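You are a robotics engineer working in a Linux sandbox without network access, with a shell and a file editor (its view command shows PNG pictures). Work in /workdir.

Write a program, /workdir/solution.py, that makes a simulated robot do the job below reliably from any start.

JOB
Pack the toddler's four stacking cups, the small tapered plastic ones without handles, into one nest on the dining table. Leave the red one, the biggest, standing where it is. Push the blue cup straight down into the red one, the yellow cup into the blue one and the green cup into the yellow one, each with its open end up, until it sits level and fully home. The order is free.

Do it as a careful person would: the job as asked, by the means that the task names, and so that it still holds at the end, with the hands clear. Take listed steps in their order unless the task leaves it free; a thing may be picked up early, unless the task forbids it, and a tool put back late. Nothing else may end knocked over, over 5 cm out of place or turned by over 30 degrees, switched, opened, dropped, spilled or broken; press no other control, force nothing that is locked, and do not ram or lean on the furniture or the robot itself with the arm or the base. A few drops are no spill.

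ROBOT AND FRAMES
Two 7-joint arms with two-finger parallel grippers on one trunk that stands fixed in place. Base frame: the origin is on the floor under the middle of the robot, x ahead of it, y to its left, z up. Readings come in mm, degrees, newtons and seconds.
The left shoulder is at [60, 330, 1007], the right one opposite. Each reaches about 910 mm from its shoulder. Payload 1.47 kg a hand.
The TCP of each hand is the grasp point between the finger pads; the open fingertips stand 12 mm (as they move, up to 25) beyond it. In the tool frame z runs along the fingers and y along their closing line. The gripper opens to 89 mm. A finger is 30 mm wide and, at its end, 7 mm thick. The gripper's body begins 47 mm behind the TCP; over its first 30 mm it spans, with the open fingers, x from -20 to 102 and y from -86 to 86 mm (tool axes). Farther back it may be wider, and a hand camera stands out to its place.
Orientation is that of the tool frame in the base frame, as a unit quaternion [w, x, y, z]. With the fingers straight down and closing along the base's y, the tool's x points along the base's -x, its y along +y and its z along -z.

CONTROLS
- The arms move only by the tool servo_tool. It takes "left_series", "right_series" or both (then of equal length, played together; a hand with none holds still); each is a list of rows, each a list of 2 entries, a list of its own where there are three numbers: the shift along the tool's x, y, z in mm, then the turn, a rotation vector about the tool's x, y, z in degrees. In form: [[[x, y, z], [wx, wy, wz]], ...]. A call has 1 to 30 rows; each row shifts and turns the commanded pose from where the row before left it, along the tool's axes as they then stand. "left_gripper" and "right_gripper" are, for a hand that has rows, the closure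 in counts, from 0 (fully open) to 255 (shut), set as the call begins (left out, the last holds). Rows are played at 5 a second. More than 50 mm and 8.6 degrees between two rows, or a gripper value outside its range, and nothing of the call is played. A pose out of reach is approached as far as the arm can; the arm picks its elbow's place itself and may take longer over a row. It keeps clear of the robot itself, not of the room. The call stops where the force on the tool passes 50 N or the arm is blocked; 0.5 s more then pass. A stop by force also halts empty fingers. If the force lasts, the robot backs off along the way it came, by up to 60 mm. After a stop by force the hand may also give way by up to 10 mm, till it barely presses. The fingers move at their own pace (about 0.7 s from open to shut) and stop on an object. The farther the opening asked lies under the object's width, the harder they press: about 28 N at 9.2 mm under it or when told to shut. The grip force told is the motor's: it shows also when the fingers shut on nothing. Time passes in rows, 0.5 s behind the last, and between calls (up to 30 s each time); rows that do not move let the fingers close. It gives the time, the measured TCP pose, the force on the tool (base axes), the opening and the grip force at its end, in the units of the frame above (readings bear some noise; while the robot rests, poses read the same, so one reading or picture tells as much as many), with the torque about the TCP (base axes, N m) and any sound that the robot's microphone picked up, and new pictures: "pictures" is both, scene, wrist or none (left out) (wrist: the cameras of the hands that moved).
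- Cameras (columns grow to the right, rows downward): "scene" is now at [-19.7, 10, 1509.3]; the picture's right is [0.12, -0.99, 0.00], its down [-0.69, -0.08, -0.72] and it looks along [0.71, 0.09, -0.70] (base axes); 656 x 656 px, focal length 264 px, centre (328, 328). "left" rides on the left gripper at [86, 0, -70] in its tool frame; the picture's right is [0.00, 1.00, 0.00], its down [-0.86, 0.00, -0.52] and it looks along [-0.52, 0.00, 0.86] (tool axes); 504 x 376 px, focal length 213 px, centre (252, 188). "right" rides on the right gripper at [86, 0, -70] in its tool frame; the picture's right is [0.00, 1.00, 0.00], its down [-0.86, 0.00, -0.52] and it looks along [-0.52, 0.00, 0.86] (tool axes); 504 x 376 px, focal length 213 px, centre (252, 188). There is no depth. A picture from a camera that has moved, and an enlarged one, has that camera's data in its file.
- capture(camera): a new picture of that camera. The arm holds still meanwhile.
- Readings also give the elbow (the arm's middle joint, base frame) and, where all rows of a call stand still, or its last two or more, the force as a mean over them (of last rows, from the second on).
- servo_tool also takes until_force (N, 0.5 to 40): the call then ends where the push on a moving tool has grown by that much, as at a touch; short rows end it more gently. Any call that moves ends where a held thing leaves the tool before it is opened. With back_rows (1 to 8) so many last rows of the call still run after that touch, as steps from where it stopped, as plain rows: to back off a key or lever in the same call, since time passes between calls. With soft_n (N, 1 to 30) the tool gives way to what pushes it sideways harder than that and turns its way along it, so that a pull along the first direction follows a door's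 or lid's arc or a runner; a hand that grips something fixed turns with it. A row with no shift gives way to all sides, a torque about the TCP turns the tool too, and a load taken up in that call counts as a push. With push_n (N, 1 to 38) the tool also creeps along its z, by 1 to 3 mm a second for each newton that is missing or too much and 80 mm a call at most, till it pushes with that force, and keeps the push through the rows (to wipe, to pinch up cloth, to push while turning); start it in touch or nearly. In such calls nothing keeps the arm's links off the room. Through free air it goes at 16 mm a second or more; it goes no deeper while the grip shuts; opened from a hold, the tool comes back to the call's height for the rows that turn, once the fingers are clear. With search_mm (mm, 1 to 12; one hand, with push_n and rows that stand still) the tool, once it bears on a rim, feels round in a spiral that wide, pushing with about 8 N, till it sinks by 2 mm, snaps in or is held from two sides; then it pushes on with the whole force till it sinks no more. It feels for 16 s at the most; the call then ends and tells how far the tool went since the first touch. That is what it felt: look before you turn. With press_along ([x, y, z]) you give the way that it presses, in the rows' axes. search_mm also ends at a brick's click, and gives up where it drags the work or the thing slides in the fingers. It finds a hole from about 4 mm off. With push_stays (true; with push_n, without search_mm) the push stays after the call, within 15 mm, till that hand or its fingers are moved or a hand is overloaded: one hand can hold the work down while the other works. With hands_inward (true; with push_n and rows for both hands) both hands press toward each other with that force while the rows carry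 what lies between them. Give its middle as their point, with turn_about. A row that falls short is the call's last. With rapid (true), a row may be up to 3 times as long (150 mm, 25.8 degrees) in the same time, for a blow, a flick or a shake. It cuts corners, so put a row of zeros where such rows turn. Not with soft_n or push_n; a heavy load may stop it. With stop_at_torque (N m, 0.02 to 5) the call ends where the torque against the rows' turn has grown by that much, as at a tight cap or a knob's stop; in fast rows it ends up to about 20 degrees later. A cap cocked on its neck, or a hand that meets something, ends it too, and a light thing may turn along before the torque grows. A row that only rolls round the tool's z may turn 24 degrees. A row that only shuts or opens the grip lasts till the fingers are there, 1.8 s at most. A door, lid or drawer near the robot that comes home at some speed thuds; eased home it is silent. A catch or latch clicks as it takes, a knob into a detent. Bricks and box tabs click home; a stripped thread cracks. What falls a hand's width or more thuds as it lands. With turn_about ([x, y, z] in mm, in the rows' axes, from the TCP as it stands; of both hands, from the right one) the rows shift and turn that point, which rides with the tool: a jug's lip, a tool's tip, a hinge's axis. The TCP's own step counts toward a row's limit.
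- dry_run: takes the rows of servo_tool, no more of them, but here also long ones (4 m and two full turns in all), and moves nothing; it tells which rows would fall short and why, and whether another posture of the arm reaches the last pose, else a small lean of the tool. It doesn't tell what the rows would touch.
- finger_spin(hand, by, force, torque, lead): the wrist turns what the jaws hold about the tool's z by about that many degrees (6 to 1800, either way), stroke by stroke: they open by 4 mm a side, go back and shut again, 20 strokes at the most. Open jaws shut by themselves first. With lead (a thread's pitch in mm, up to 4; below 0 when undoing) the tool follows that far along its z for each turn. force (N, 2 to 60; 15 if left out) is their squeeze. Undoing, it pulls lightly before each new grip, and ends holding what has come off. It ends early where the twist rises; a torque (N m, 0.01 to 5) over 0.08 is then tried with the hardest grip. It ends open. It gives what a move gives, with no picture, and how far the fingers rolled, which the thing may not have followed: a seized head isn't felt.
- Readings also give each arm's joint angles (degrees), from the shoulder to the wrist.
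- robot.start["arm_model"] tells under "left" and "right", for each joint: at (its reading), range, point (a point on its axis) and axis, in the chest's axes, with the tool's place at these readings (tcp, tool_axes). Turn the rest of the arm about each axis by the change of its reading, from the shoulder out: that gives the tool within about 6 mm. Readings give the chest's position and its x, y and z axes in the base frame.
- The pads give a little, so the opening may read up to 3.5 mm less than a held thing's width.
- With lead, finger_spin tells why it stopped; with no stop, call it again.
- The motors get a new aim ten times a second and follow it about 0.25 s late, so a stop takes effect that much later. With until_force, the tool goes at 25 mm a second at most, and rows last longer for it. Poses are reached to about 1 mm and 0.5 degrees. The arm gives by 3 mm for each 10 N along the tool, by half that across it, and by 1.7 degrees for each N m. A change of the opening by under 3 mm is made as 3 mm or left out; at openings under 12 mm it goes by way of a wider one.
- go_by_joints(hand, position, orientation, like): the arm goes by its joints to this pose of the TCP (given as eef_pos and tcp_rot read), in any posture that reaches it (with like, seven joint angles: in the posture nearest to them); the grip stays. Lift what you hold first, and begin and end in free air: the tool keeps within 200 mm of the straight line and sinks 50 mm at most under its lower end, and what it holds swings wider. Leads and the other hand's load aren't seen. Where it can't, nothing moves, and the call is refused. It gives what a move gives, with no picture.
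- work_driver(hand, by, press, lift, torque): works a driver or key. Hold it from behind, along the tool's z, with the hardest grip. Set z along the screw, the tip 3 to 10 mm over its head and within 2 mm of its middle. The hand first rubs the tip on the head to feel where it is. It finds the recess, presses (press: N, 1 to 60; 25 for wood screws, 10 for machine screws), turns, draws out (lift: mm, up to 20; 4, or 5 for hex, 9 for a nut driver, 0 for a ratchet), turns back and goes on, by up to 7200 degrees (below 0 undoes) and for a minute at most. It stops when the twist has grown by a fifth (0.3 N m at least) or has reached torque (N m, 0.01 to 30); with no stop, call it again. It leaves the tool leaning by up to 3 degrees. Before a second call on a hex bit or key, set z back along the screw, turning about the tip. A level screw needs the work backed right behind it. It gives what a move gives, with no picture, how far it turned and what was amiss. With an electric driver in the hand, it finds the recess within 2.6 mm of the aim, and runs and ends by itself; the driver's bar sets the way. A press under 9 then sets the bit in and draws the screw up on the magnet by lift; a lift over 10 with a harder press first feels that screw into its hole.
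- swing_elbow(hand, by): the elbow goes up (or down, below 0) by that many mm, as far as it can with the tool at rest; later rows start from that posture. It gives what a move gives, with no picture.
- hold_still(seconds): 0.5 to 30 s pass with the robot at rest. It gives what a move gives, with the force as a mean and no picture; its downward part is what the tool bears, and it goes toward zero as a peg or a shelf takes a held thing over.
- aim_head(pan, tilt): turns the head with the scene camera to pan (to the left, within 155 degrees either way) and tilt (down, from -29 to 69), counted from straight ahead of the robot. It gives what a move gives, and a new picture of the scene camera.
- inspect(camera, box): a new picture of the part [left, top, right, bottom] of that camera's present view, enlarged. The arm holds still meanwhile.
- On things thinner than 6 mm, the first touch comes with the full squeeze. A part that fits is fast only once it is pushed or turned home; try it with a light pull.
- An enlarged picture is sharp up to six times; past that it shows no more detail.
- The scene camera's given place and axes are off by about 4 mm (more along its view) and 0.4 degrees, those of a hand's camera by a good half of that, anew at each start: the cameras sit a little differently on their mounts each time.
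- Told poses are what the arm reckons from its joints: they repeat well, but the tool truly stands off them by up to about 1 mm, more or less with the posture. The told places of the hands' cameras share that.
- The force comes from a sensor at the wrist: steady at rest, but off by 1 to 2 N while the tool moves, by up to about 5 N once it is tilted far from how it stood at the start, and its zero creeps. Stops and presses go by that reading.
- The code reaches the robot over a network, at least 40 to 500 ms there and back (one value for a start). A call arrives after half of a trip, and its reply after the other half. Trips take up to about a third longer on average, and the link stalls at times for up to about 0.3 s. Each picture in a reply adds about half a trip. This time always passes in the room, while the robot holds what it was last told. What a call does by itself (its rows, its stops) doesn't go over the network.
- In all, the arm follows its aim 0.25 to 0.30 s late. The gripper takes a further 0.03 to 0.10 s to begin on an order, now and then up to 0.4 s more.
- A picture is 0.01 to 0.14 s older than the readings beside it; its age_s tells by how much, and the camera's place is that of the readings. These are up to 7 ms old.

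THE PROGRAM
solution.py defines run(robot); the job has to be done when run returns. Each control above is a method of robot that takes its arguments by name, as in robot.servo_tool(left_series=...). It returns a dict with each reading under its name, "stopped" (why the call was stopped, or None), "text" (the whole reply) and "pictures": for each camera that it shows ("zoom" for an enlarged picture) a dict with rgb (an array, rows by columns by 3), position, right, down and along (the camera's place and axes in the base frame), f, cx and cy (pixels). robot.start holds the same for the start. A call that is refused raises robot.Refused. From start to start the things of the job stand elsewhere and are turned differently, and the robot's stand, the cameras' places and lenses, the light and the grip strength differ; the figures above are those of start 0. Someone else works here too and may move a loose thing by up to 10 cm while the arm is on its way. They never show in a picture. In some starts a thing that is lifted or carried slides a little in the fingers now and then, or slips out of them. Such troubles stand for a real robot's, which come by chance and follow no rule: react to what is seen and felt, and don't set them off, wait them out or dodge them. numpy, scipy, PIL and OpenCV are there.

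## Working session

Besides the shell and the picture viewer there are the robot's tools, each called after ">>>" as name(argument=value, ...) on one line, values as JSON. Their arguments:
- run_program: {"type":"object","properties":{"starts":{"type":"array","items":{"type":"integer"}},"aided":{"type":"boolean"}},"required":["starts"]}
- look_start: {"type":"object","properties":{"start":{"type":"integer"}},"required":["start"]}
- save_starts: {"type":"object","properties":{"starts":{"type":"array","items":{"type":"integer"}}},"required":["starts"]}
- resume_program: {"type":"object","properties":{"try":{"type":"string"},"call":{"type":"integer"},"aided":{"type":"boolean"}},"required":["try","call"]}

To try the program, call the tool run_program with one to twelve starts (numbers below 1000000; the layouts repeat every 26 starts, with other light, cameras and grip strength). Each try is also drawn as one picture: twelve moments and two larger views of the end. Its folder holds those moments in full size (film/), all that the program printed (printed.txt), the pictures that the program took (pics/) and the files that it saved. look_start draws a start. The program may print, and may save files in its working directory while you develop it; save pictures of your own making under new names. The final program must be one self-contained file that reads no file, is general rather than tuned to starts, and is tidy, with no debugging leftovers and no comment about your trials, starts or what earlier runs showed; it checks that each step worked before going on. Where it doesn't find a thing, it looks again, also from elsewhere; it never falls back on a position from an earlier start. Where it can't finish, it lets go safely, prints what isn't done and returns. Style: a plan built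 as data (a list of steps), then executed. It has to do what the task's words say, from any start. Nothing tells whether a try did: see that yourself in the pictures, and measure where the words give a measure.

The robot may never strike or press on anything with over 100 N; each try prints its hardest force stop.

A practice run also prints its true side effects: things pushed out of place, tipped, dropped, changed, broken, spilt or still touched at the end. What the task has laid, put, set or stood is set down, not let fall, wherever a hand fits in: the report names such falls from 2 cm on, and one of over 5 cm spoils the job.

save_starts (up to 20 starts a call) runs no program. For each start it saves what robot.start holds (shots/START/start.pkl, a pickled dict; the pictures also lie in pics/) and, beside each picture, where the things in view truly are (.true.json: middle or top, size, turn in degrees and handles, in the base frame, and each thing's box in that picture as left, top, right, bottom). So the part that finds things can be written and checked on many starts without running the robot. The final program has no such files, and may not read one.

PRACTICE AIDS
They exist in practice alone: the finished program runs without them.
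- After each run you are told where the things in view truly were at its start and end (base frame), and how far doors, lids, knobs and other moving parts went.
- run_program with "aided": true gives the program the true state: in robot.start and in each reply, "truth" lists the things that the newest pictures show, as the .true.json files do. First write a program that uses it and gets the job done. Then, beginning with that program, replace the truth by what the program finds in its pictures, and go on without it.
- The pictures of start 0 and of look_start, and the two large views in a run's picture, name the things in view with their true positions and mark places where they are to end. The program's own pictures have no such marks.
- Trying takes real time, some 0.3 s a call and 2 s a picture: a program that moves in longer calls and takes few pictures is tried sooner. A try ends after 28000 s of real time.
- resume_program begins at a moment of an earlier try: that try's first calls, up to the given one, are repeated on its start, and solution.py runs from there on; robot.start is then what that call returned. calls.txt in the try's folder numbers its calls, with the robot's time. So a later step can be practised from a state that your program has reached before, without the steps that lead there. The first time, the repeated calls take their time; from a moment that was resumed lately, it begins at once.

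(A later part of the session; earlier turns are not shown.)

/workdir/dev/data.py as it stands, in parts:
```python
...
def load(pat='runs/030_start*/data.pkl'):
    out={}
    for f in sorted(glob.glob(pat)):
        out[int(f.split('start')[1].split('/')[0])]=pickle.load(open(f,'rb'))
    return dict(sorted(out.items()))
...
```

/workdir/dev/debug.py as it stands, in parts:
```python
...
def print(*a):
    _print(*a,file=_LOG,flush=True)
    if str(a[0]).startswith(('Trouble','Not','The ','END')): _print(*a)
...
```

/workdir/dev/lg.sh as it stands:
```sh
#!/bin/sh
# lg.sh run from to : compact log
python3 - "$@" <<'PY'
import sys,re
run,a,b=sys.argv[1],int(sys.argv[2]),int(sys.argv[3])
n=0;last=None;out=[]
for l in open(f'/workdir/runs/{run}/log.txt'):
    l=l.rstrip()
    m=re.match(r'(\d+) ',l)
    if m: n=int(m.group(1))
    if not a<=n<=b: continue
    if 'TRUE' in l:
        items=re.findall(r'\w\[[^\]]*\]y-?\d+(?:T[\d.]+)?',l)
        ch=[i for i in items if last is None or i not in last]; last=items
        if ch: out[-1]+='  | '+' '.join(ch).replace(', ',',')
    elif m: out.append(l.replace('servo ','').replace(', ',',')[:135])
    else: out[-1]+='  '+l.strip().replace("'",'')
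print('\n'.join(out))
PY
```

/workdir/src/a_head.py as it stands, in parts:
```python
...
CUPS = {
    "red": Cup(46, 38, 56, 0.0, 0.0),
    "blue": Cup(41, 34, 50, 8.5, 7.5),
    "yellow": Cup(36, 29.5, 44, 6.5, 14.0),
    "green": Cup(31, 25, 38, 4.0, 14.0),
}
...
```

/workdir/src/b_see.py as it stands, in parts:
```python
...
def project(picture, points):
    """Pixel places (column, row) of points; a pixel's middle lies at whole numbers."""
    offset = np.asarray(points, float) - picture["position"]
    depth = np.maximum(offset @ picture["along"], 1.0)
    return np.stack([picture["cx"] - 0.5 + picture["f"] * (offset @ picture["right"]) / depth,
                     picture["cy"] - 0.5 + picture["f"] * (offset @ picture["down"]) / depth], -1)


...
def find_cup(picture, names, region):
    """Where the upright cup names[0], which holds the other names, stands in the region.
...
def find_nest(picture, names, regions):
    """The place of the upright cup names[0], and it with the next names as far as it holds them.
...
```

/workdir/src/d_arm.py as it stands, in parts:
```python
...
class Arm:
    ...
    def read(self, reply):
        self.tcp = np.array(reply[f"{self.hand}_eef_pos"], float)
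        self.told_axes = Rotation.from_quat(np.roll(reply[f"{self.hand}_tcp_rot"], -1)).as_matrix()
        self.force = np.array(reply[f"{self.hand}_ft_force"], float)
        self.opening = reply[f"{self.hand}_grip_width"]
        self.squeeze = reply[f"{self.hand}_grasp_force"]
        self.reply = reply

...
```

>>> run_program(starts=[130,131,132,133,134,135,136,137,138,139,140,141], aided=true)

```text
start 130: the program ran to its end; ended at 166 s after 90 calls; force stops 0; side effects: toycup was not pressed home; picture: runs/067_start130/film.png
truly, at the start (base frame, mm): stacking cup middle [603.0, -15.0, 775.0], turned -27.0 degrees; stacking cup middle [784.0, -85.0, 778.0], turned -2.0 degrees; stacking cup middle [886.0, 173.0, 772.0], turned 150.0 degrees; stacking cup middle [734.0, 30.0, 769.0], turned -2.0 degrees
truly, at the end (base frame, mm): stacking cup middle [788.0, -81.0, 787.0], turned -48.0 degrees; stacking cup middle [788.0, -81.0, 778.0], turned -5.0 degrees; stacking cup middle [788.0, -80.0, 791.0], turned 122.0 degrees; stacking cup middle [788.0, -80.0, 792.0], turned -23.0 degrees
truly, parts that move: lunch box lid turns from 0 (shut) to 130 (open) degrees: -0 at the start, -0 to -0 on the way, -0 at the end
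Trouble: the left arm didn't arrive: stopped in row 10 (left hand): the held thing left the tool; the commanded pose is now the measured one.
Not: inject drop blue 0.78 left 25
Trouble: the blue cup isn't in the fingers.
Not: state [(82.0, [788.0, -81.0, 787.0], -48.0, 2), (92.0, [788.0, -81.0, 778.0], -5.0, 0), (72.0, [788.0, -80.0, 791.0], 122.0, 2), (62.0, [788.0, -80.0, 792.0], -23.0, 2)]

start 131: the program ran to its end; ended at 46 s after 24 calls; force stops 0; side effects: toycup was not pressed home; picture: runs/067_start131/film.png
truly, at the start (base frame, mm): stacking cup middle [703.0, -46.0, 775.0], turned 7.0 degrees; stacking cup middle [783.0, 71.0, 778.0], turned -10.0 degrees; stacking cup middle [635.0, 255.0, 772.0], turned -102.0 degrees; stacking cup middle [601.0, -36.0, 769.0], turned 112.0 degrees
truly, at the end (base frame, mm): stacking cup middle [702.0, -46.0, 775.0], turned 4.0 degrees; stacking cup middle [783.0, 71.0, 778.0], turned -10.0 degrees; stacking cup middle [702.0, -46.0, 778.0], turned -121.0 degrees; stacking cup middle [601.0, -36.0, 769.0], turned 112.0 degrees
truly, parts that move: lunch box lid turns from 0 (shut) to 130 (open) degrees: -0 at the start, -0 to -0 on the way, -0 at the end
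Not: inject drop yellow 0.84 left 15
Trouble: the yellow cup isn't in the fingers.
Not: state [(82.0, [702.0, -46.0, 775.0], 4.0, 0), (92.0, [783.0, 71.0, 778.0], -10.0, 0), (72.0, [702.0, -46.0, 778.0], -121.0, 0), (62.0, [601.0, -36.0, 769.0], 112.0, 0)]

start 132: the program ran to its end; ended at 105 s after 55 calls; force stops 0; side effects: toycup was not pressed home; picture: runs/067_start132/film.png
truly, at the start (base frame, mm): stacking cup middle [652.0, -106.0, 775.0], turned 171.0 degrees; stacking cup middle [820.0, -30.0, 778.0], turned -87.0 degrees; stacking cup middle [874.0, 214.0, 772.0], turned 144.0 degrees; stacking cup middle [620.0, 100.0, 769.0], turned 158.0 degrees
truly, at the end (base frame, mm): stacking cup middle [653.0, -107.0, 775.0], turned 171.0 degrees; stacking cup middle [820.0, -30.0, 778.0], turned -87.0 degrees; stacking cup middle [653.0, -107.0, 778.0], turned 116.0 degrees; stacking cup middle [653.0, -107.0, 807.0], turned 141.0 degrees; mug middle [962.0, -204.0, 798.0], turned -50.0 degrees
truly, parts that move: lunch box lid turns from 0 (shut) to 130 (open) degrees: -0 at the start, -0 to -0 on the way, -0 at the end
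Not: inject drop green 0.88 left 11
Trouble: the green cup isn't in the fingers.
Not: state [(82.0, [653.0, -107.0, 775.0], 171.0, 0), (92.0, [820.0, -30.0, 778.0], -87.0, 0), (72.0, [653.0, -107.0, 778.0], 116.0, 0), (62.0, [653.0, -107.0, 807.0], 141.0, 31)]

start 133: the program ran to its end; ended at 119 s after 64 calls; force stops 0; side effects: none; picture: runs/067_start133/film.png
truly, at the start (base frame, mm): stacking cup middle [894.0, 67.0, 775.0], turned 37.0 degrees; stacking cup middle [613.0, 217.0, 778.0], turned -14.0 degrees; stacking cup middle [924.0, 193.0, 772.0], turned -75.0 degrees; stacking cup middle [755.0, 167.0, 769.0], turned 157.0 degrees
truly, at the end (base frame, mm): stacking cup middle [637.0, -1.0, 775.0], turned 25.0 degrees; stacking cup middle [613.0, 217.0, 778.0], turned -14.0 degrees; stacking cup middle [637.0, -1.0, 778.0], turned -100.0 degrees; stacking cup middle [655.0, 21.0, 819.0], turned 138.0 degrees
truly, parts that move: lunch box lid turns from 0 (shut) to 130 (open) degrees: -0 at the start, -0 to -0 on the way, -0 at the end
Not: inject drop green 0.73 left 26
Trouble: the green cup isn't in the fingers.
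Not: state [(82.0, [637.0, -1.0, 775.0], 25.0, 0), (92.0, [613.0, 217.0, 778.0], -14.0, 0), (72.0, [637.0, -1.0, 778.0], -100.0, 0), (62.0, [655.0, 21.0, 819.0], 138.0, 0)]

start 134: the program ran to its end; ended at 321 s after 139 calls; force stops 0; side effects: toycup tipped; toycup tipped; toycup tipped; toycup was not pressed home; picture: runs/067_start134/film.png
truly, at the start (base frame, mm): stacking cup middle [597.0, 41.0, 775.0], turned 14.0 degrees; stacking cup middle [841.0, -2.0, 778.0], turned -111.0 degrees; stacking cup middle [648.0, 195.0, 772.0], turned 76.0 degrees; stacking cup middle [543.0, 187.0, 769.0], turned -78.0 degrees
truly, at the end (base frame, mm): stacking cup middle [746.0, 7.0, 786.0], turned 74.0 degrees; stacking cup middle [844.0, -3.0, 778.0], turned -112.0 degrees; stacking cup middle [716.0, 10.0, 784.0], turned 84.0 degrees; stacking cup middle [672.0, 15.0, 778.0], turned -104.0 degrees; mug middle [912.0, -154.0, 798.0], turned -50.0 degrees; salt shaker middle [1050.0, 100.0, 794.0], turned -90.0 degrees; empty seltzer can middle [1050.0, -200.0, 811.0], turned -90.0 degrees
truly, parts that move: lunch box lid turns from 0 (shut) to 130 (open) degrees: -0 at the start, -0 to -0 on the way, -0 at the end
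Not: inject drop blue 0.39 left 64
Trouble: the blue cup isn't in the fingers.
Not: state [(82.0, [746.0, 7.0, 786.0], 74.0, 87), (92.0, [844.0, -3.0, 778.0], -112.0, 0), (72.0, [716.0, 10.0, 784.0], 84.0, 92), (62.0, [672.0, 15.0, 778.0], -104.0, 87)]

start 135: the program ran to its end; ended at 128 s after 69 calls; force stops 0; side effects: toycup was not pressed home; picture: runs/067_start135/film.png
truly, at the start (base frame, mm): stacking cup middle [640.0, -27.0, 775.0], turned -142.0 degrees; stacking cup middle [805.0, 95.0, 778.0], turned 140.0 degrees; stacking cup middle [590.0, 356.0, 772.0], turned -114.0 degrees; stacking cup middle [652.0, 202.0, 769.0], turned 103.0 degrees
truly, at the end (base frame, mm): stacking cup middle [641.0, -30.0, 775.0], turned -141.0 degrees; stacking cup middle [805.0, 95.0, 778.0], turned 140.0 degrees; stacking cup middle [641.0, -30.0, 778.0], turned -151.0 degrees; stacking cup middle [655.0, 54.0, 769.0], turned 83.0 degrees
truly, parts that move: lunch box lid turns from 0 (shut) to 130 (open) degrees: -0 at the start, -0 to -0 on the way, -0 at the end
Not: inject drop green 0.54 left 44
Trouble: the green cup isn't in the fingers.
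Not: state [(82.0, [641.0, -30.0, 775.0], -141.0, 0), (92.0, [805.0, 95.0, 778.0], 140.0, 0), (72.0, [641.0, -30.0, 778.0], -151.0, 0), (62.0, [655.0, 54.0, 769.0], 83.0, 0)]

start 136: the program ran to its end; ended at 173 s after 79 calls; force stops 0; side effects: toycup was not pressed home; picture: runs/067_start136/film.png
truly, at the start (base frame, mm): stacking cup middle [586.0, -60.0, 775.0], turned 18.0 degrees; stacking cup middle [812.0, 10.0, 778.0], turned -79.0 degrees; stacking cup middle [730.0, 144.0, 772.0], turned 111.0 degrees; stacking cup middle [744.0, -121.0, 769.0], turned -137.0 degrees
truly, at the end (base frame, mm): stacking cup middle [585.0, -58.0, 775.0], turned 18.0 degrees; stacking cup middle [812.0, 10.0, 778.0], turned -79.0 degrees; stacking cup middle [585.0, -58.0, 778.0], turned 98.0 degrees; stacking cup middle [608.0, -128.0, 769.0], turned -68.0 degrees
truly, parts that move: lunch box lid turns from 0 (shut) to 130 (open) degrees: -0 at the start, -0 to -0 on the way, -0 at the end
Trouble: the yellow cup has shifted.
Not: inject drop green 0.7 left 29
Trouble: the green cup isn't in the fingers.
Not: state [(82.0, [585.0, -58.0, 775.0], 18.0, 0), (92.0, [812.0, 10.0, 778.0], -79.0, 0), (72.0, [585.0, -58.0, 778.0], 98.0, 0), (62.0, [608.0, -128.0, 769.0], -68.0, 0)]

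start 137: the program ran to its end; ended at 509 s after 254 calls; force stops 1, the hardest at 50 N; side effects: toycup was not pressed home; picture: runs/067_start137/film.png
truly, at the start (base frame, mm): stacking cup middle [829.0, 70.0, 775.0], turned -118.0 degrees; stacking cup middle [839.0, -54.0, 778.0], turned -93.0 degrees; stacking cup middle [665.0, 114.0, 772.0], turned -30.0 degrees; stacking cup middle [530.0, 46.0, 769.0], turned -80.0 degrees
truly, at the end (base frame, mm): stacking cup middle [845.0, -52.0, 787.0], turned -151.0 degrees; stacking cup middle [846.0, -53.0, 778.0], turned -107.0 degrees; stacking cup middle [845.0, -52.0, 791.0], turned -71.0 degrees; stacking cup middle [845.0, -52.0, 792.0], turned -106.0 degrees
truly, parts that move: lunch box lid turns from 0 (shut) to 130 (open) degrees: -0 at the start, -0 to -0 on the way, -0 at the end
Trouble: the left arm didn't arrive: stopped in row 11 (left hand): the force on the tool passed its limit at 50 N (the readings are from after the stop); the commanded pose is now the measured one.
Trouble: the right arm didn't arrive: stopped in row 3 (right hand): the held thing left the tool; the commanded pose is now the measured one.
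Trouble: the blue cup isn't in the fingers.
Trouble: the right arm didn't arrive: stopped in row 3 (right hand): the held thing left the tool; the commanded pose is now the measured one.
Not: inject drop blue 0.83 left 19
Trouble: the blue cup isn't in the fingers.
Not: state [(82.0, [845.0, -52.0, 787.0], -151.0, 3), (92.0, [846.0, -53.0, 778.0], -107.0, 0), (72.0, [845.0, -52.0, 791.0], -71.0, 3), (62.0, [845.0, -52.0, 792.0], -106.0, 3)]

start 138: the program ran to its end; ended at 97 s after 54 calls; force stops 0; side effects: toycup was not pressed home; picture: runs/067_start138/film.png
truly, at the start (base frame, mm): stacking cup middle [756.0, -91.0, 775.0], turned -28.0 degrees; stacking cup middle [738.0, 174.0, 778.0], turned 164.0 degrees; stacking cup middle [883.0, 225.0, 772.0], turned -132.0 degrees; stacking cup middle [584.0, -131.0, 769.0], turned -78.0 degrees
truly, at the end (base frame, mm): stacking cup middle [762.0, -91.0, 775.0], turned -25.0 degrees; stacking cup middle [738.0, 174.0, 778.0], turned 164.0 degrees; stacking cup middle [762.0, -91.0, 778.0], turned -150.0 degrees; stacking cup middle [684.0, -104.0, 769.0], turned -74.0 degrees
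truly, parts that move: lunch box lid turns from 0 (shut) to 130 (open) degrees: -0 at the start, -0 to -0 on the way, -0 at the end
Not: inject drop green 0.24 left 74
Trouble: the green cup isn't in the fingers.
Not: state [(82.0, [762.0, -91.0, 775.0], -25.0, 0), (92.0, [738.0, 174.0, 778.0], 164.0, 0), (72.0, [762.0, -91.0, 778.0], -150.0, 0), (62.0, [684.0, -104.0, 769.0], -74.0, 0)]

start 139: the program ran to its end; ended at 55 s after 33 calls; force stops 0; side effects: toycup was not pressed home; picture: runs/067_start139/film.png
truly, at the start (base frame, mm): stacking cup middle [762.0, -39.0, 775.0], turned -19.0 degrees; stacking cup middle [616.0, 155.0, 778.0], turned -82.0 degrees; stacking cup middle [762.0, 226.0, 772.0], turned -127.0 degrees; stacking cup middle [552.0, -22.0, 769.0], turned -94.0 degrees
truly, at the end (base frame, mm): stacking cup middle [747.0, 34.0, 775.0], turned -19.0 degrees; stacking cup middle [616.0, 155.0, 778.0], turned -82.0 degrees; stacking cup middle [806.0, 118.0, 772.0], turned -133.0 degrees; stacking cup middle [552.0, -22.0, 769.0], turned -94.0 degrees
truly, parts that move: lunch box lid turns from 0 (shut) to 130 (open) degrees: -0 at the start, -0 to -0 on the way, -0 at the end
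Trouble: the blue cup has shifted.
Not: inject drop yellow 0.21 left 90
Trouble: the yellow cup isn't in the fingers.
Not: state [(82.0, [747.0, 34.0, 775.0], -19.0, 0), (92.0, [616.0, 155.0, 778.0], -82.0, 0), (72.0, [806.0, 118.0, 772.0], -133.0, 0), (62.0, [552.0, -22.0, 769.0], -94.0, 0)]

start 140: the program ran to its end; ended at 78 s after 38 calls; force stops 0; side effects: toycup tipped; toycup was not pressed home; picture: runs/067_start140/film.png
truly, at the start (base frame, mm): stacking cup middle [859.0, -69.0, 775.0], turned 89.0 degrees; stacking cup middle [601.0, 9.0, 778.0], turned 41.0 degrees; stacking cup middle [880.0, 218.0, 772.0], turned 128.0 degrees; stacking cup middle [770.0, 201.0, 769.0], turned 8.0 degrees
truly, at the end (base frame, mm): stacking cup middle [741.0, -44.0, 775.0], turned 94.0 degrees; stacking cup middle [601.0, 9.0, 778.0], turned 41.0 degrees; stacking cup middle [827.0, 104.0, 772.0], turned -160.0 degrees; stacking cup middle [770.0, 201.0, 769.0], turned 8.0 degrees; salt shaker middle [1050.0, 50.0, 794.0], turned -90.0 degrees; lunch box lid middle [1080.0, 248.0, 804.0], turned to -0.0 degrees (shut 0.0, open 130.0); lunch box middle [1080.0, 250.0, 775.0], turned 0.0 degrees; mug middle [912.0, -204.0, 798.0], turned -50.0 degrees; pepper mill middle [1150.0, 20.0, 840.0], turned -90.0 degrees; empty seltzer can middle [1050.0, -250.0, 811.0], turned -90.0 degrees
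truly, parts that move: lunch box lid turns from 0 (shut) to 130 (open) degrees: -0 at the start, -0 to -0 on the way, -0 at the end
Not: inject drop yellow 0.37 left 62
Trouble: the yellow cup isn't in the fingers.
Not: state [(82.0, [741.0, -44.0, 775.0], 94.0, 0), (92.0, [601.0, 9.0, 778.0], 41.0, 0), (72.0, [827.0, 104.0, 772.0], -160.0, 180), (62.0, [770.0, 201.0, 769.0], 8.0, 0)]

start 141: the program ran to its end; ended at 48 s after 25 calls; force stops 0; side effects: toycup tipped; toycup was not pressed home; picture: runs/067_start141/film.png
truly, at the start (base frame, mm): stacking cup middle [598.0, 137.0, 775.0], turned 10.0 degrees; stacking cup middle [855.0, 6.0, 778.0], turned 135.0 degrees; stacking cup middle [725.0, 132.0, 772.0], turned -49.0 degrees; stacking cup middle [829.0, 150.0, 769.0], turned 72.0 degrees
truly, at the end (base frame, mm): stacking cup middle [598.0, 137.0, 775.0], turned 10.0 degrees; stacking cup middle [855.0, 6.0, 778.0], turned 135.0 degrees; stacking cup middle [703.0, 273.0, 772.0], turned -40.0 degrees; stacking cup middle [829.0, 150.0, 769.0], turned 72.0 degrees; lunch box lid middle [1080.0, 298.0, 804.0], turned to -0.0 degrees (shut 0.0, open 130.0); lunch box middle [1080.0, 300.0, 775.0], turned 0.0 degrees; salt shaker middle [1050.0, 100.0, 794.0], turned -90.0 degrees
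truly, parts that move: lunch box lid turns from 0 (shut) to 130 (open) degrees: -0 at the start, -0 to -0 on the way, -0 at the end
Not: inject drop yellow 0.44 left 56
Trouble: the yellow cup isn't in the fingers.
Not: state [(82.0, [598.0, 137.0, 775.0], 10.0, 0), (92.0, [855.0, 6.0, 778.0], 135.0, 0), (72.0, [703.0, 273.0, 772.0], -40.0, 180), (62.0, [829.0, 150.0, 769.0], 72.0, 0)]
```

```bash
cd /workdir; grep -n "STOP" runs/067_start137/log.txt | cut -c1-200; n=$(grep "STOP" runs/067_start137/log.txt | head -1 | cut -d' ' -f1); sh dev/lg.sh 067_start137 $((n-22)) $((n+14)) | cut -c1-220
```

```text
130:59 servo push_home.press_down.press l t123.1 [665.1, -44.8, 784.4] F[-0.5, 0.3, 1.8] w0.0 g22.4 STOP stopped in row 11 (left hand): the force on the tool passed its limit at 50 N (the readings are
272:122 servo put_into._inj_carry.carry.reach r t251.0 [746.2, -55.7, 891.9] F[0.0, -0.1, 0.2] w64.9 g0.1 STOP stopped in row 3 (right hand): the held thing left the tool; the commanded pose is now th
462:204 servo convey._inj_carry.carry.reach r t415.3 [728.8, -53.1, 828.0] F[0.3, -0.1, 0.5] w64.9 g0.1 STOP stopped in row 3 (right hand): the held thing left the tool; the commanded pose is now the 
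37 press_down.gauge.feel.lower l t74.3 [589.5,-44.2,774.3] F[-0.3,-0.4,0.1] w0.0 g22.4 TOUCH  | b[666,-46,775]y-133 r[839,-54,778]y-93 y[666,-47,782]y-45T2 g[530,46,769]y-80
38 press_down.gauge.rise.reach l t75.7 [589.2,-43.9,879.7] F[0.0,0.0,-0.2] w0.0 g22.3
39 push_home.press_down.feel l t77.5 [666.1,-45.9,879.7] F[-0.2,0.0,-0.3] w0.0 g23.3
40 push_home.press_down.feel.lower l t81.6 [665.9,-45.5,795.5] F[-0.1,0.0,-0.1] w0.0 g22.9
41 push_home.press_down.feel.lower l t83.7 [666.1,-45.6,788.3] F[-0.3,0.0,0.3] w0.0 g22.3 TOUCH  | b[666,-47,775]y-133 y[666,-47,782]y-45T3
42 push_home.press_down.press l t85.1 [666.2,-45.7,790.4] F[-0.1,0.1,-0.2] w0.0 g22.6
43 push_home.press_down.press l t89.1 [665.3,-45.1,787.9] F[-0.1,-0.1,0.6] w0.0 g22.9 TOUCH  | b[666,-46,775]y-133 y[665,-47,782]y-45T3
44 push_home.press_down.press l t90.1 [666.2,-46.1,791.9] F[-0.3,-0.3,-0.2] w0.0 g22.5  | y[665,-47,782]y-46T3
45 push_home.press_down.feel.lower l t91.8 [666.4,-46.1,788.0] F[0.0,0.3,0.6] w0.0 g22.7 TOUCH  | b[666,-47,775]y-133
46 push_home.press_down.rise.reach l t93.4 [666.5,-45.2,880.2] F[-0.5,0.0,0.1] w0.0 g22.9
47 push_home.press_down.feel l t95.0 [665.6,-45.2,880.2] F[-0.2,-0.1,-0.2] w0.0 g22.6
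48 push_home.press_down.feel.lower l t99.2 [665.5,-44.4,795.6] F[-0.2,0.1,-0.1] w0.0 g22.2
49 push_home.press_down.feel.lower l t101.2 [665.5,-44.8,787.6] F[-0.2,0.1,0.1] w0.0 g23.0 TOUCH  | b[666,-46,775]y-133 y[666,-47,782]y-47T2
50 push_home.press_down.press l t102.5 [665.6,-44.6,789.8] F[0.0,0.1,0.2] w0.0 g22.8
51 push_home.press_down.press l t106.6 [664.1,-44.2,787.1] F[0.0,-0.3,0.2] w0.0 g21.6 TOUCH  | b[666,-46,775]y-132 y[666,-46,781]y-49
52 push_home.press_down.press l t107.6 [666.0,-44.9,790.8] F[-0.1,0.0,-0.1] w0.0 g22.8
53 push_home.press_down.feel.lower l t109.4 [666.5,-45.1,786.7] F[-0.3,0.1,0.1] w0.0 g21.7 TOUCH  | y[666,-46,780]y-49
54 push_home.press_down.rise.reach l t110.9 [666.1,-44.9,880.0] F[0.0,0.3,0.3] w0.0 g22.4
55 push_home.press_down.feel l t112.4 [665.3,-45.7,880.1] F[-0.3,0.1,0.0] w0.0 g22.7
56 push_home.press_down.feel.lower l t116.5 [665.4,-45.7,795.7] F[-0.3,0.1,0.3] w0.0 g22.8
57 push_home.press_down.feel.lower l t118.9 [665.4,-45.6,786.5] F[-0.1,0.3,0.3] w0.0 g22.5 TOUCH  | b[667,-46,775]y-132 y[667,-46,780]y-49
58 push_home.press_down.press l t120.2 [665.4,-45.8,788.3] F[0.1,0.0,-0.2] w0.0 g22.4
59 push_home.press_down.press l t123.1 [665.1,-44.8,784.4] F[-0.5,0.3,1.8] w0.0 g22.4 STOP stopped in row 11 (left hand): the force on   | y[667,-46,778]y-52
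60 push_home.press_down.press l t124.3 [664.8,-45.4,790.5] F[0.2,-0.1,-0.3] w0.0 g22.7 ['stops so far: 1,the hardest at 50 N']  Trouble: the left arm didnt arrive: stopped in row 11 (left hand): the force on the tool pas
61 _collect.recover.rise.reach l t125.5 [664.3,-45.4,879.1] F[0.0,0.2,-0.2] w0.0 g23.0 ['stops so far: 1,the hardest at 50 N']
62 survey.park l t128.0 [496.7,202.4,978.5] F[-0.2,0.2,0.0] w0.0 g22.7 ['stops so far: 1,the hardest at 50 N']
63 go_by survey.park l t130.1 [329.4,449.7,1080.2] F[-0.1,0.1,0.0] w0.0 g22.9 J[-30.1,-52.0,-1.1,144.8,10.0,70.1,-32.8] ['stops so far:
64 aim_h survey.<genexpr>.views
65 inspe survey.<genexpr>.views  see [red] [855.7 -58.3] 1.0  see [blue] [681.8 -50.3] 0.85  see [blue, yellow] [681.8 -50.3] 0.85  see [green] [542.3  42.2] 1.0
66 press_down.push_points.approach.reach l t136.4 [681.9,-49.7,879.8] F[0.2,0.4,-0.2] w88.9 g0.0 ['stops so far: 1,the hardest at 50 N'  see [blue, yellow] [666.7 -45.8] 1.0
67 press_down.push_points.approach.reach l t138.0 [666.8,-45.5,880.1] F[0.0,-0.1,0.0] w88.9 g0.1 ['stops so far: 1,the hardest at 50 N'  see [blue, yellow] [666.8 -45.7] 1.0
68 push_home.press_down.feel l t140.4 [666.7,-45.6,879.8] F[0.1,0.0,0.0] w0.0 g22.9 ['stops so far: 1,the hardest at 50 N']
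69 push_home.press_down.feel.lower l t144.6 [666.1,-45.0,796.1] F[-0.1,-0.3,0.1] w0.0 g23.4 ['stops so far: 1,the hardest at 50 N']
70 push_home.press_down.feel.lower l t147.0 [665.7,-45.4,784.6] F[-0.3,0.3,0.5] w0.0 g22.9 TOUCH ['stops so far: 1,the hardest at 50 N'
71 push_home.press_down.press l t148.4 [665.9,-45.5,786.5] F[0.0,0.1,-0.3] w0.0 g22.7 ['stops so far: 1,the hardest at 50 N']  | b[667,-47,775]y-132 y[667,-47,778]y-52
72 push_home.press_down.press l t152.4 [665.1,-44.6,784.7] F[0.1,0.1,0.5] w0.0 g22.3 TOUCH ['stops so far: 1,the hardest at 50 N']  | b[667,-46,775]y-132 y[667,-46,778]y-52
73 push_home.press_down.press l t153.4 [666.1,-45.5,787.4] F[0.0,0.1,-0.5] w0.0 g22.9 ['stops so far: 1,the hardest at 50 N']
```

```bash
cd /workdir && cat > dev/fall1.py <<'EOF'
import pickle,sys,numpy as np,importlib.util
from PIL import Image
src=''.join(open(f'/workdir/src/{f}.py').read() for f in('a_head','b_see','c_cal','d_arm','e_job'))
S={}; exec(src,S); globals().update(S)
W=Image.new('RGB',(1500,1130))
for i,n in enumerate((132,133,134,140,141)):
    D=pickle.load(open(f'/workdir/runs/067_start{n}/fallen.pkl','rb'))
    for k,(pic,T) in enumerate(D):
        print(n,k,pic['rgb'].shape,round(pic['f']))
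        for j,name in enumerate(CUPS):
            t=[t for t in T if t['name']=='stacking cup' and t['size'][0]==2*CUPS[name].rim]
            if not t: continue
            p=np.array(t[0]['centre'][:2]); reg=(p-40,p+40)
            names=list(CUPS)[j:]
            r=find_nest(pic,names,[reg])
            q=find_cup(pic,[name],reg)
            print('    ',name,t[0]['centre'],t[0]['tilt'],'->',None if r is None else (r[0].round(),r[1]),round(q[1],2))
    im=Image.fromarray(D[2][0]['rgb']); W.paste(im,((i%3)*500,(i//3)*376))
    t=[t for t in D[0][1] if t['name']=='stacking cup' and (t['tilt']>5 or t['centre'][2]>810)][0]
    u,v=project(D[0][0],np.array(t['centre']))
    W.paste(Image.fromarray(D[0][0]['rgb']).crop((u-100,v-100,u+100,v+100)).resize((300,300)),(i*300,760))
W.save('/tmp/f.png')
EOF
python3 - <<'EOF'
import pickle
for n in (132,133,134,140,141): print(n,len(pickle.load(open(f'/workdir/runs/067_start{n}/fallen.pkl','rb'))))
EOF
sed -i "s/im=Image.fromarray(D\[2\]/im=Image.fromarray(D[-1]/" dev/fall1.py; python3 dev/fall1.py
```

```text
132 3
133 2
134 4
140 3
141 3
132 0 (656, 656, 3) 724
     red [820.0, -30.0, 778.0] 0 -> (array([824., -37.]), ['red']) 1.0
     blue [653.0, -107.0, 775.0] 0 -> (array([ 657., -112.]), ['blue', 'yellow', 'green']) 0.73
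     yellow [653.0, -107.0, 778.0] 0 -> None 0.0
     green [653.0, -107.0, 807.0] 31 -> None 0.4
132 1 (656, 656, 3) 700
     red [820.0, -30.0, 778.0] 0 -> (array([827., -36.]), ['red']) 1.0
     blue [653.0, -107.0, 775.0] 0 -> (array([ 659., -112.]), ['blue', 'yellow', 'green']) 0.71
     yellow [653.0, -107.0, 778.0] 0 -> None 0.0
     green [653.0, -107.0, 807.0] 31 -> None 0.38
132 2 (376, 504, 3) 213
     red [820.0, -30.0, 778.0] 0 -> None 0.0
     blue [653.0, -107.0, 775.0] 0 -> (array([ 652., -106.]), ['blue', 'yellow', 'green']) 0.77
     yellow [653.0, -107.0, 778.0] 0 -> (array([ 649., -107.]), ['yellow', 'green']) 0.42
     green [653.0, -107.0, 807.0] 31 -> None 0.48
133 0 (656, 656, 3) 722
     red [613.0, 217.0, 778.0] 0 -> (array([615., 220.]), ['red']) 1.0
     blue [637.0, -1.0, 775.0] 0 -> (array([639.,   1.]), ['blue', 'yellow', 'green']) 0.69
     yellow [637.0, -1.0, 778.0] 0 -> None 0.29
     green [655.0, 21.0, 819.0] 0 -> None 0.0
133 1 (656, 656, 3) 699
     red [613.0, 217.0, 778.0] 0 -> (array([614., 220.]), ['red']) 1.0
     blue [637.0, -1.0, 775.0] 0 -> (array([639.,   2.]), ['blue', 'yellow', 'green']) 0.71
     yellow [637.0, -1.0, 778.0] 0 -> None 0.0
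     green [655.0, 21.0, 819.0] 0 -> None 0.0
134 0 (656, 656, 3) 722
     red [844.0, -3.0, 778.0] 0 -> (array([847.,  -0.]), ['red']) 0.67
     blue [746.0, 7.0, 786.0] 87 -> None 0.0
     yellow [716.0, 10.0, 784.0] 92 -> None 0.42
     green [672.0, 15.0, 778.0] 87 -> None 0.58
134 1 (656, 656, 3) 699
     red [844.0, -3.0, 778.0] 0 -> (array([846.,   2.]), ['red']) 0.62
     blue [746.0, 7.0, 786.0] 87 -> None 0.31
     yellow [716.0, 10.0, 784.0] 92 -> None 0.27
     green [672.0, 15.0, 778.0] 87 -> None 0.52
134 2 (376, 504, 3) 213
     red [844.0, -3.0, 778.0] 0 -> (array([842.,  -2.]), ['red']) 1.0
     blue [746.0, 7.0, 786.0] 87 -> None 0.0
     yellow [716.0, 10.0, 784.0] 92 -> None 0.21
     green [672.0, 15.0, 778.0] 87 -> None 0.44
134 3 (376, 504, 3) 213
     red [844.0, -3.0, 778.0] 0 -> None 0.0
     blue [746.0, 7.0, 786.0] 87 -> None 0.0
     yellow [716.0, 10.0, 784.0] 92 -> None 0.1
     green [672.0, 15.0, 778.0] 87 -> None 0.0
140 0 (656, 656, 3) 724
     red [601.0, 9.0, 778.0] 0 -> (array([599.,   5.]), ['red']) 1.0
     blue [741.0, -44.0, 775.0] 0 -> (array([740., -48.]), ['blue']) 1.0
     yellow [827.0, 104.0, 772.0] 180 -> None 0.52
     green [770.0, 201.0, 769.0] 0 -> (array([768., 197.]), ['green']) 1.0
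140 1 (656, 656, 3) 699
     red [601.0, 9.0, 778.0] 0 -> (array([600.,   5.]), ['red']) 1.0
     blue [741.0, -44.0, 775.0] 0 -> (array([741., -48.]), ['blue']) 1.0
     yellow [827.0, 104.0, 772.0] 180 -> None 0.5
     green [770.0, 201.0, 769.0] 0 -> (array([769., 197.]), ['green']) 1.0
140 2 (376, 504, 3) 213
     red [601.0, 9.0, 778.0] 0 -> None 0.0
     blue [741.0, -44.0, 775.0] 0 -> (array([742., -43.]), ['blue']) 0.79
     yellow [827.0, 104.0, 772.0] 180 -> None 0.0
     green [770.0, 201.0, 769.0] 0 -> (array([770., 201.]), ['green']) 0.75
141 0 (656, 656, 3) 723
     red [855.0, 6.0, 778.0] 0 -> (array([838.,   2.]), ['red']) 1.0
     blue [598.0, 137.0, 775.0] 0 -> (array([583., 131.]), ['blue']) 1.0
     yellow [703.0, 273.0, 772.0] 180 -> (array([680., 263.]), ['yellow']) 0.62
     green [829.0, 150.0, 769.0] 0 -> (array([810., 144.]), ['green']) 1.0
141 1 (656, 656, 3) 700
     red [855.0, 6.0, 778.0] 0 -> (array([842.,  -2.]), ['red']) 1.0
     blue [598.0, 137.0, 775.0] 0 -> (array([586., 128.]), ['blue']) 1.0
     yellow [703.0, 273.0, 772.0] 180 -> None 0.5
     green [829.0, 150.0, 769.0] 0 -> (array([814., 141.]), ['green']) 1.0
141 2 (376, 504, 3) 213
     red [855.0, 6.0, 778.0] 0 -> None 0.0
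     blue [598.0, 137.0, 775.0] 0 -> None 0.56
     yellow [703.0, 273.0, 772.0] 180 -> None 0.42
     green [829.0, 150.0, 769.0] 0 -> None 0.58
```

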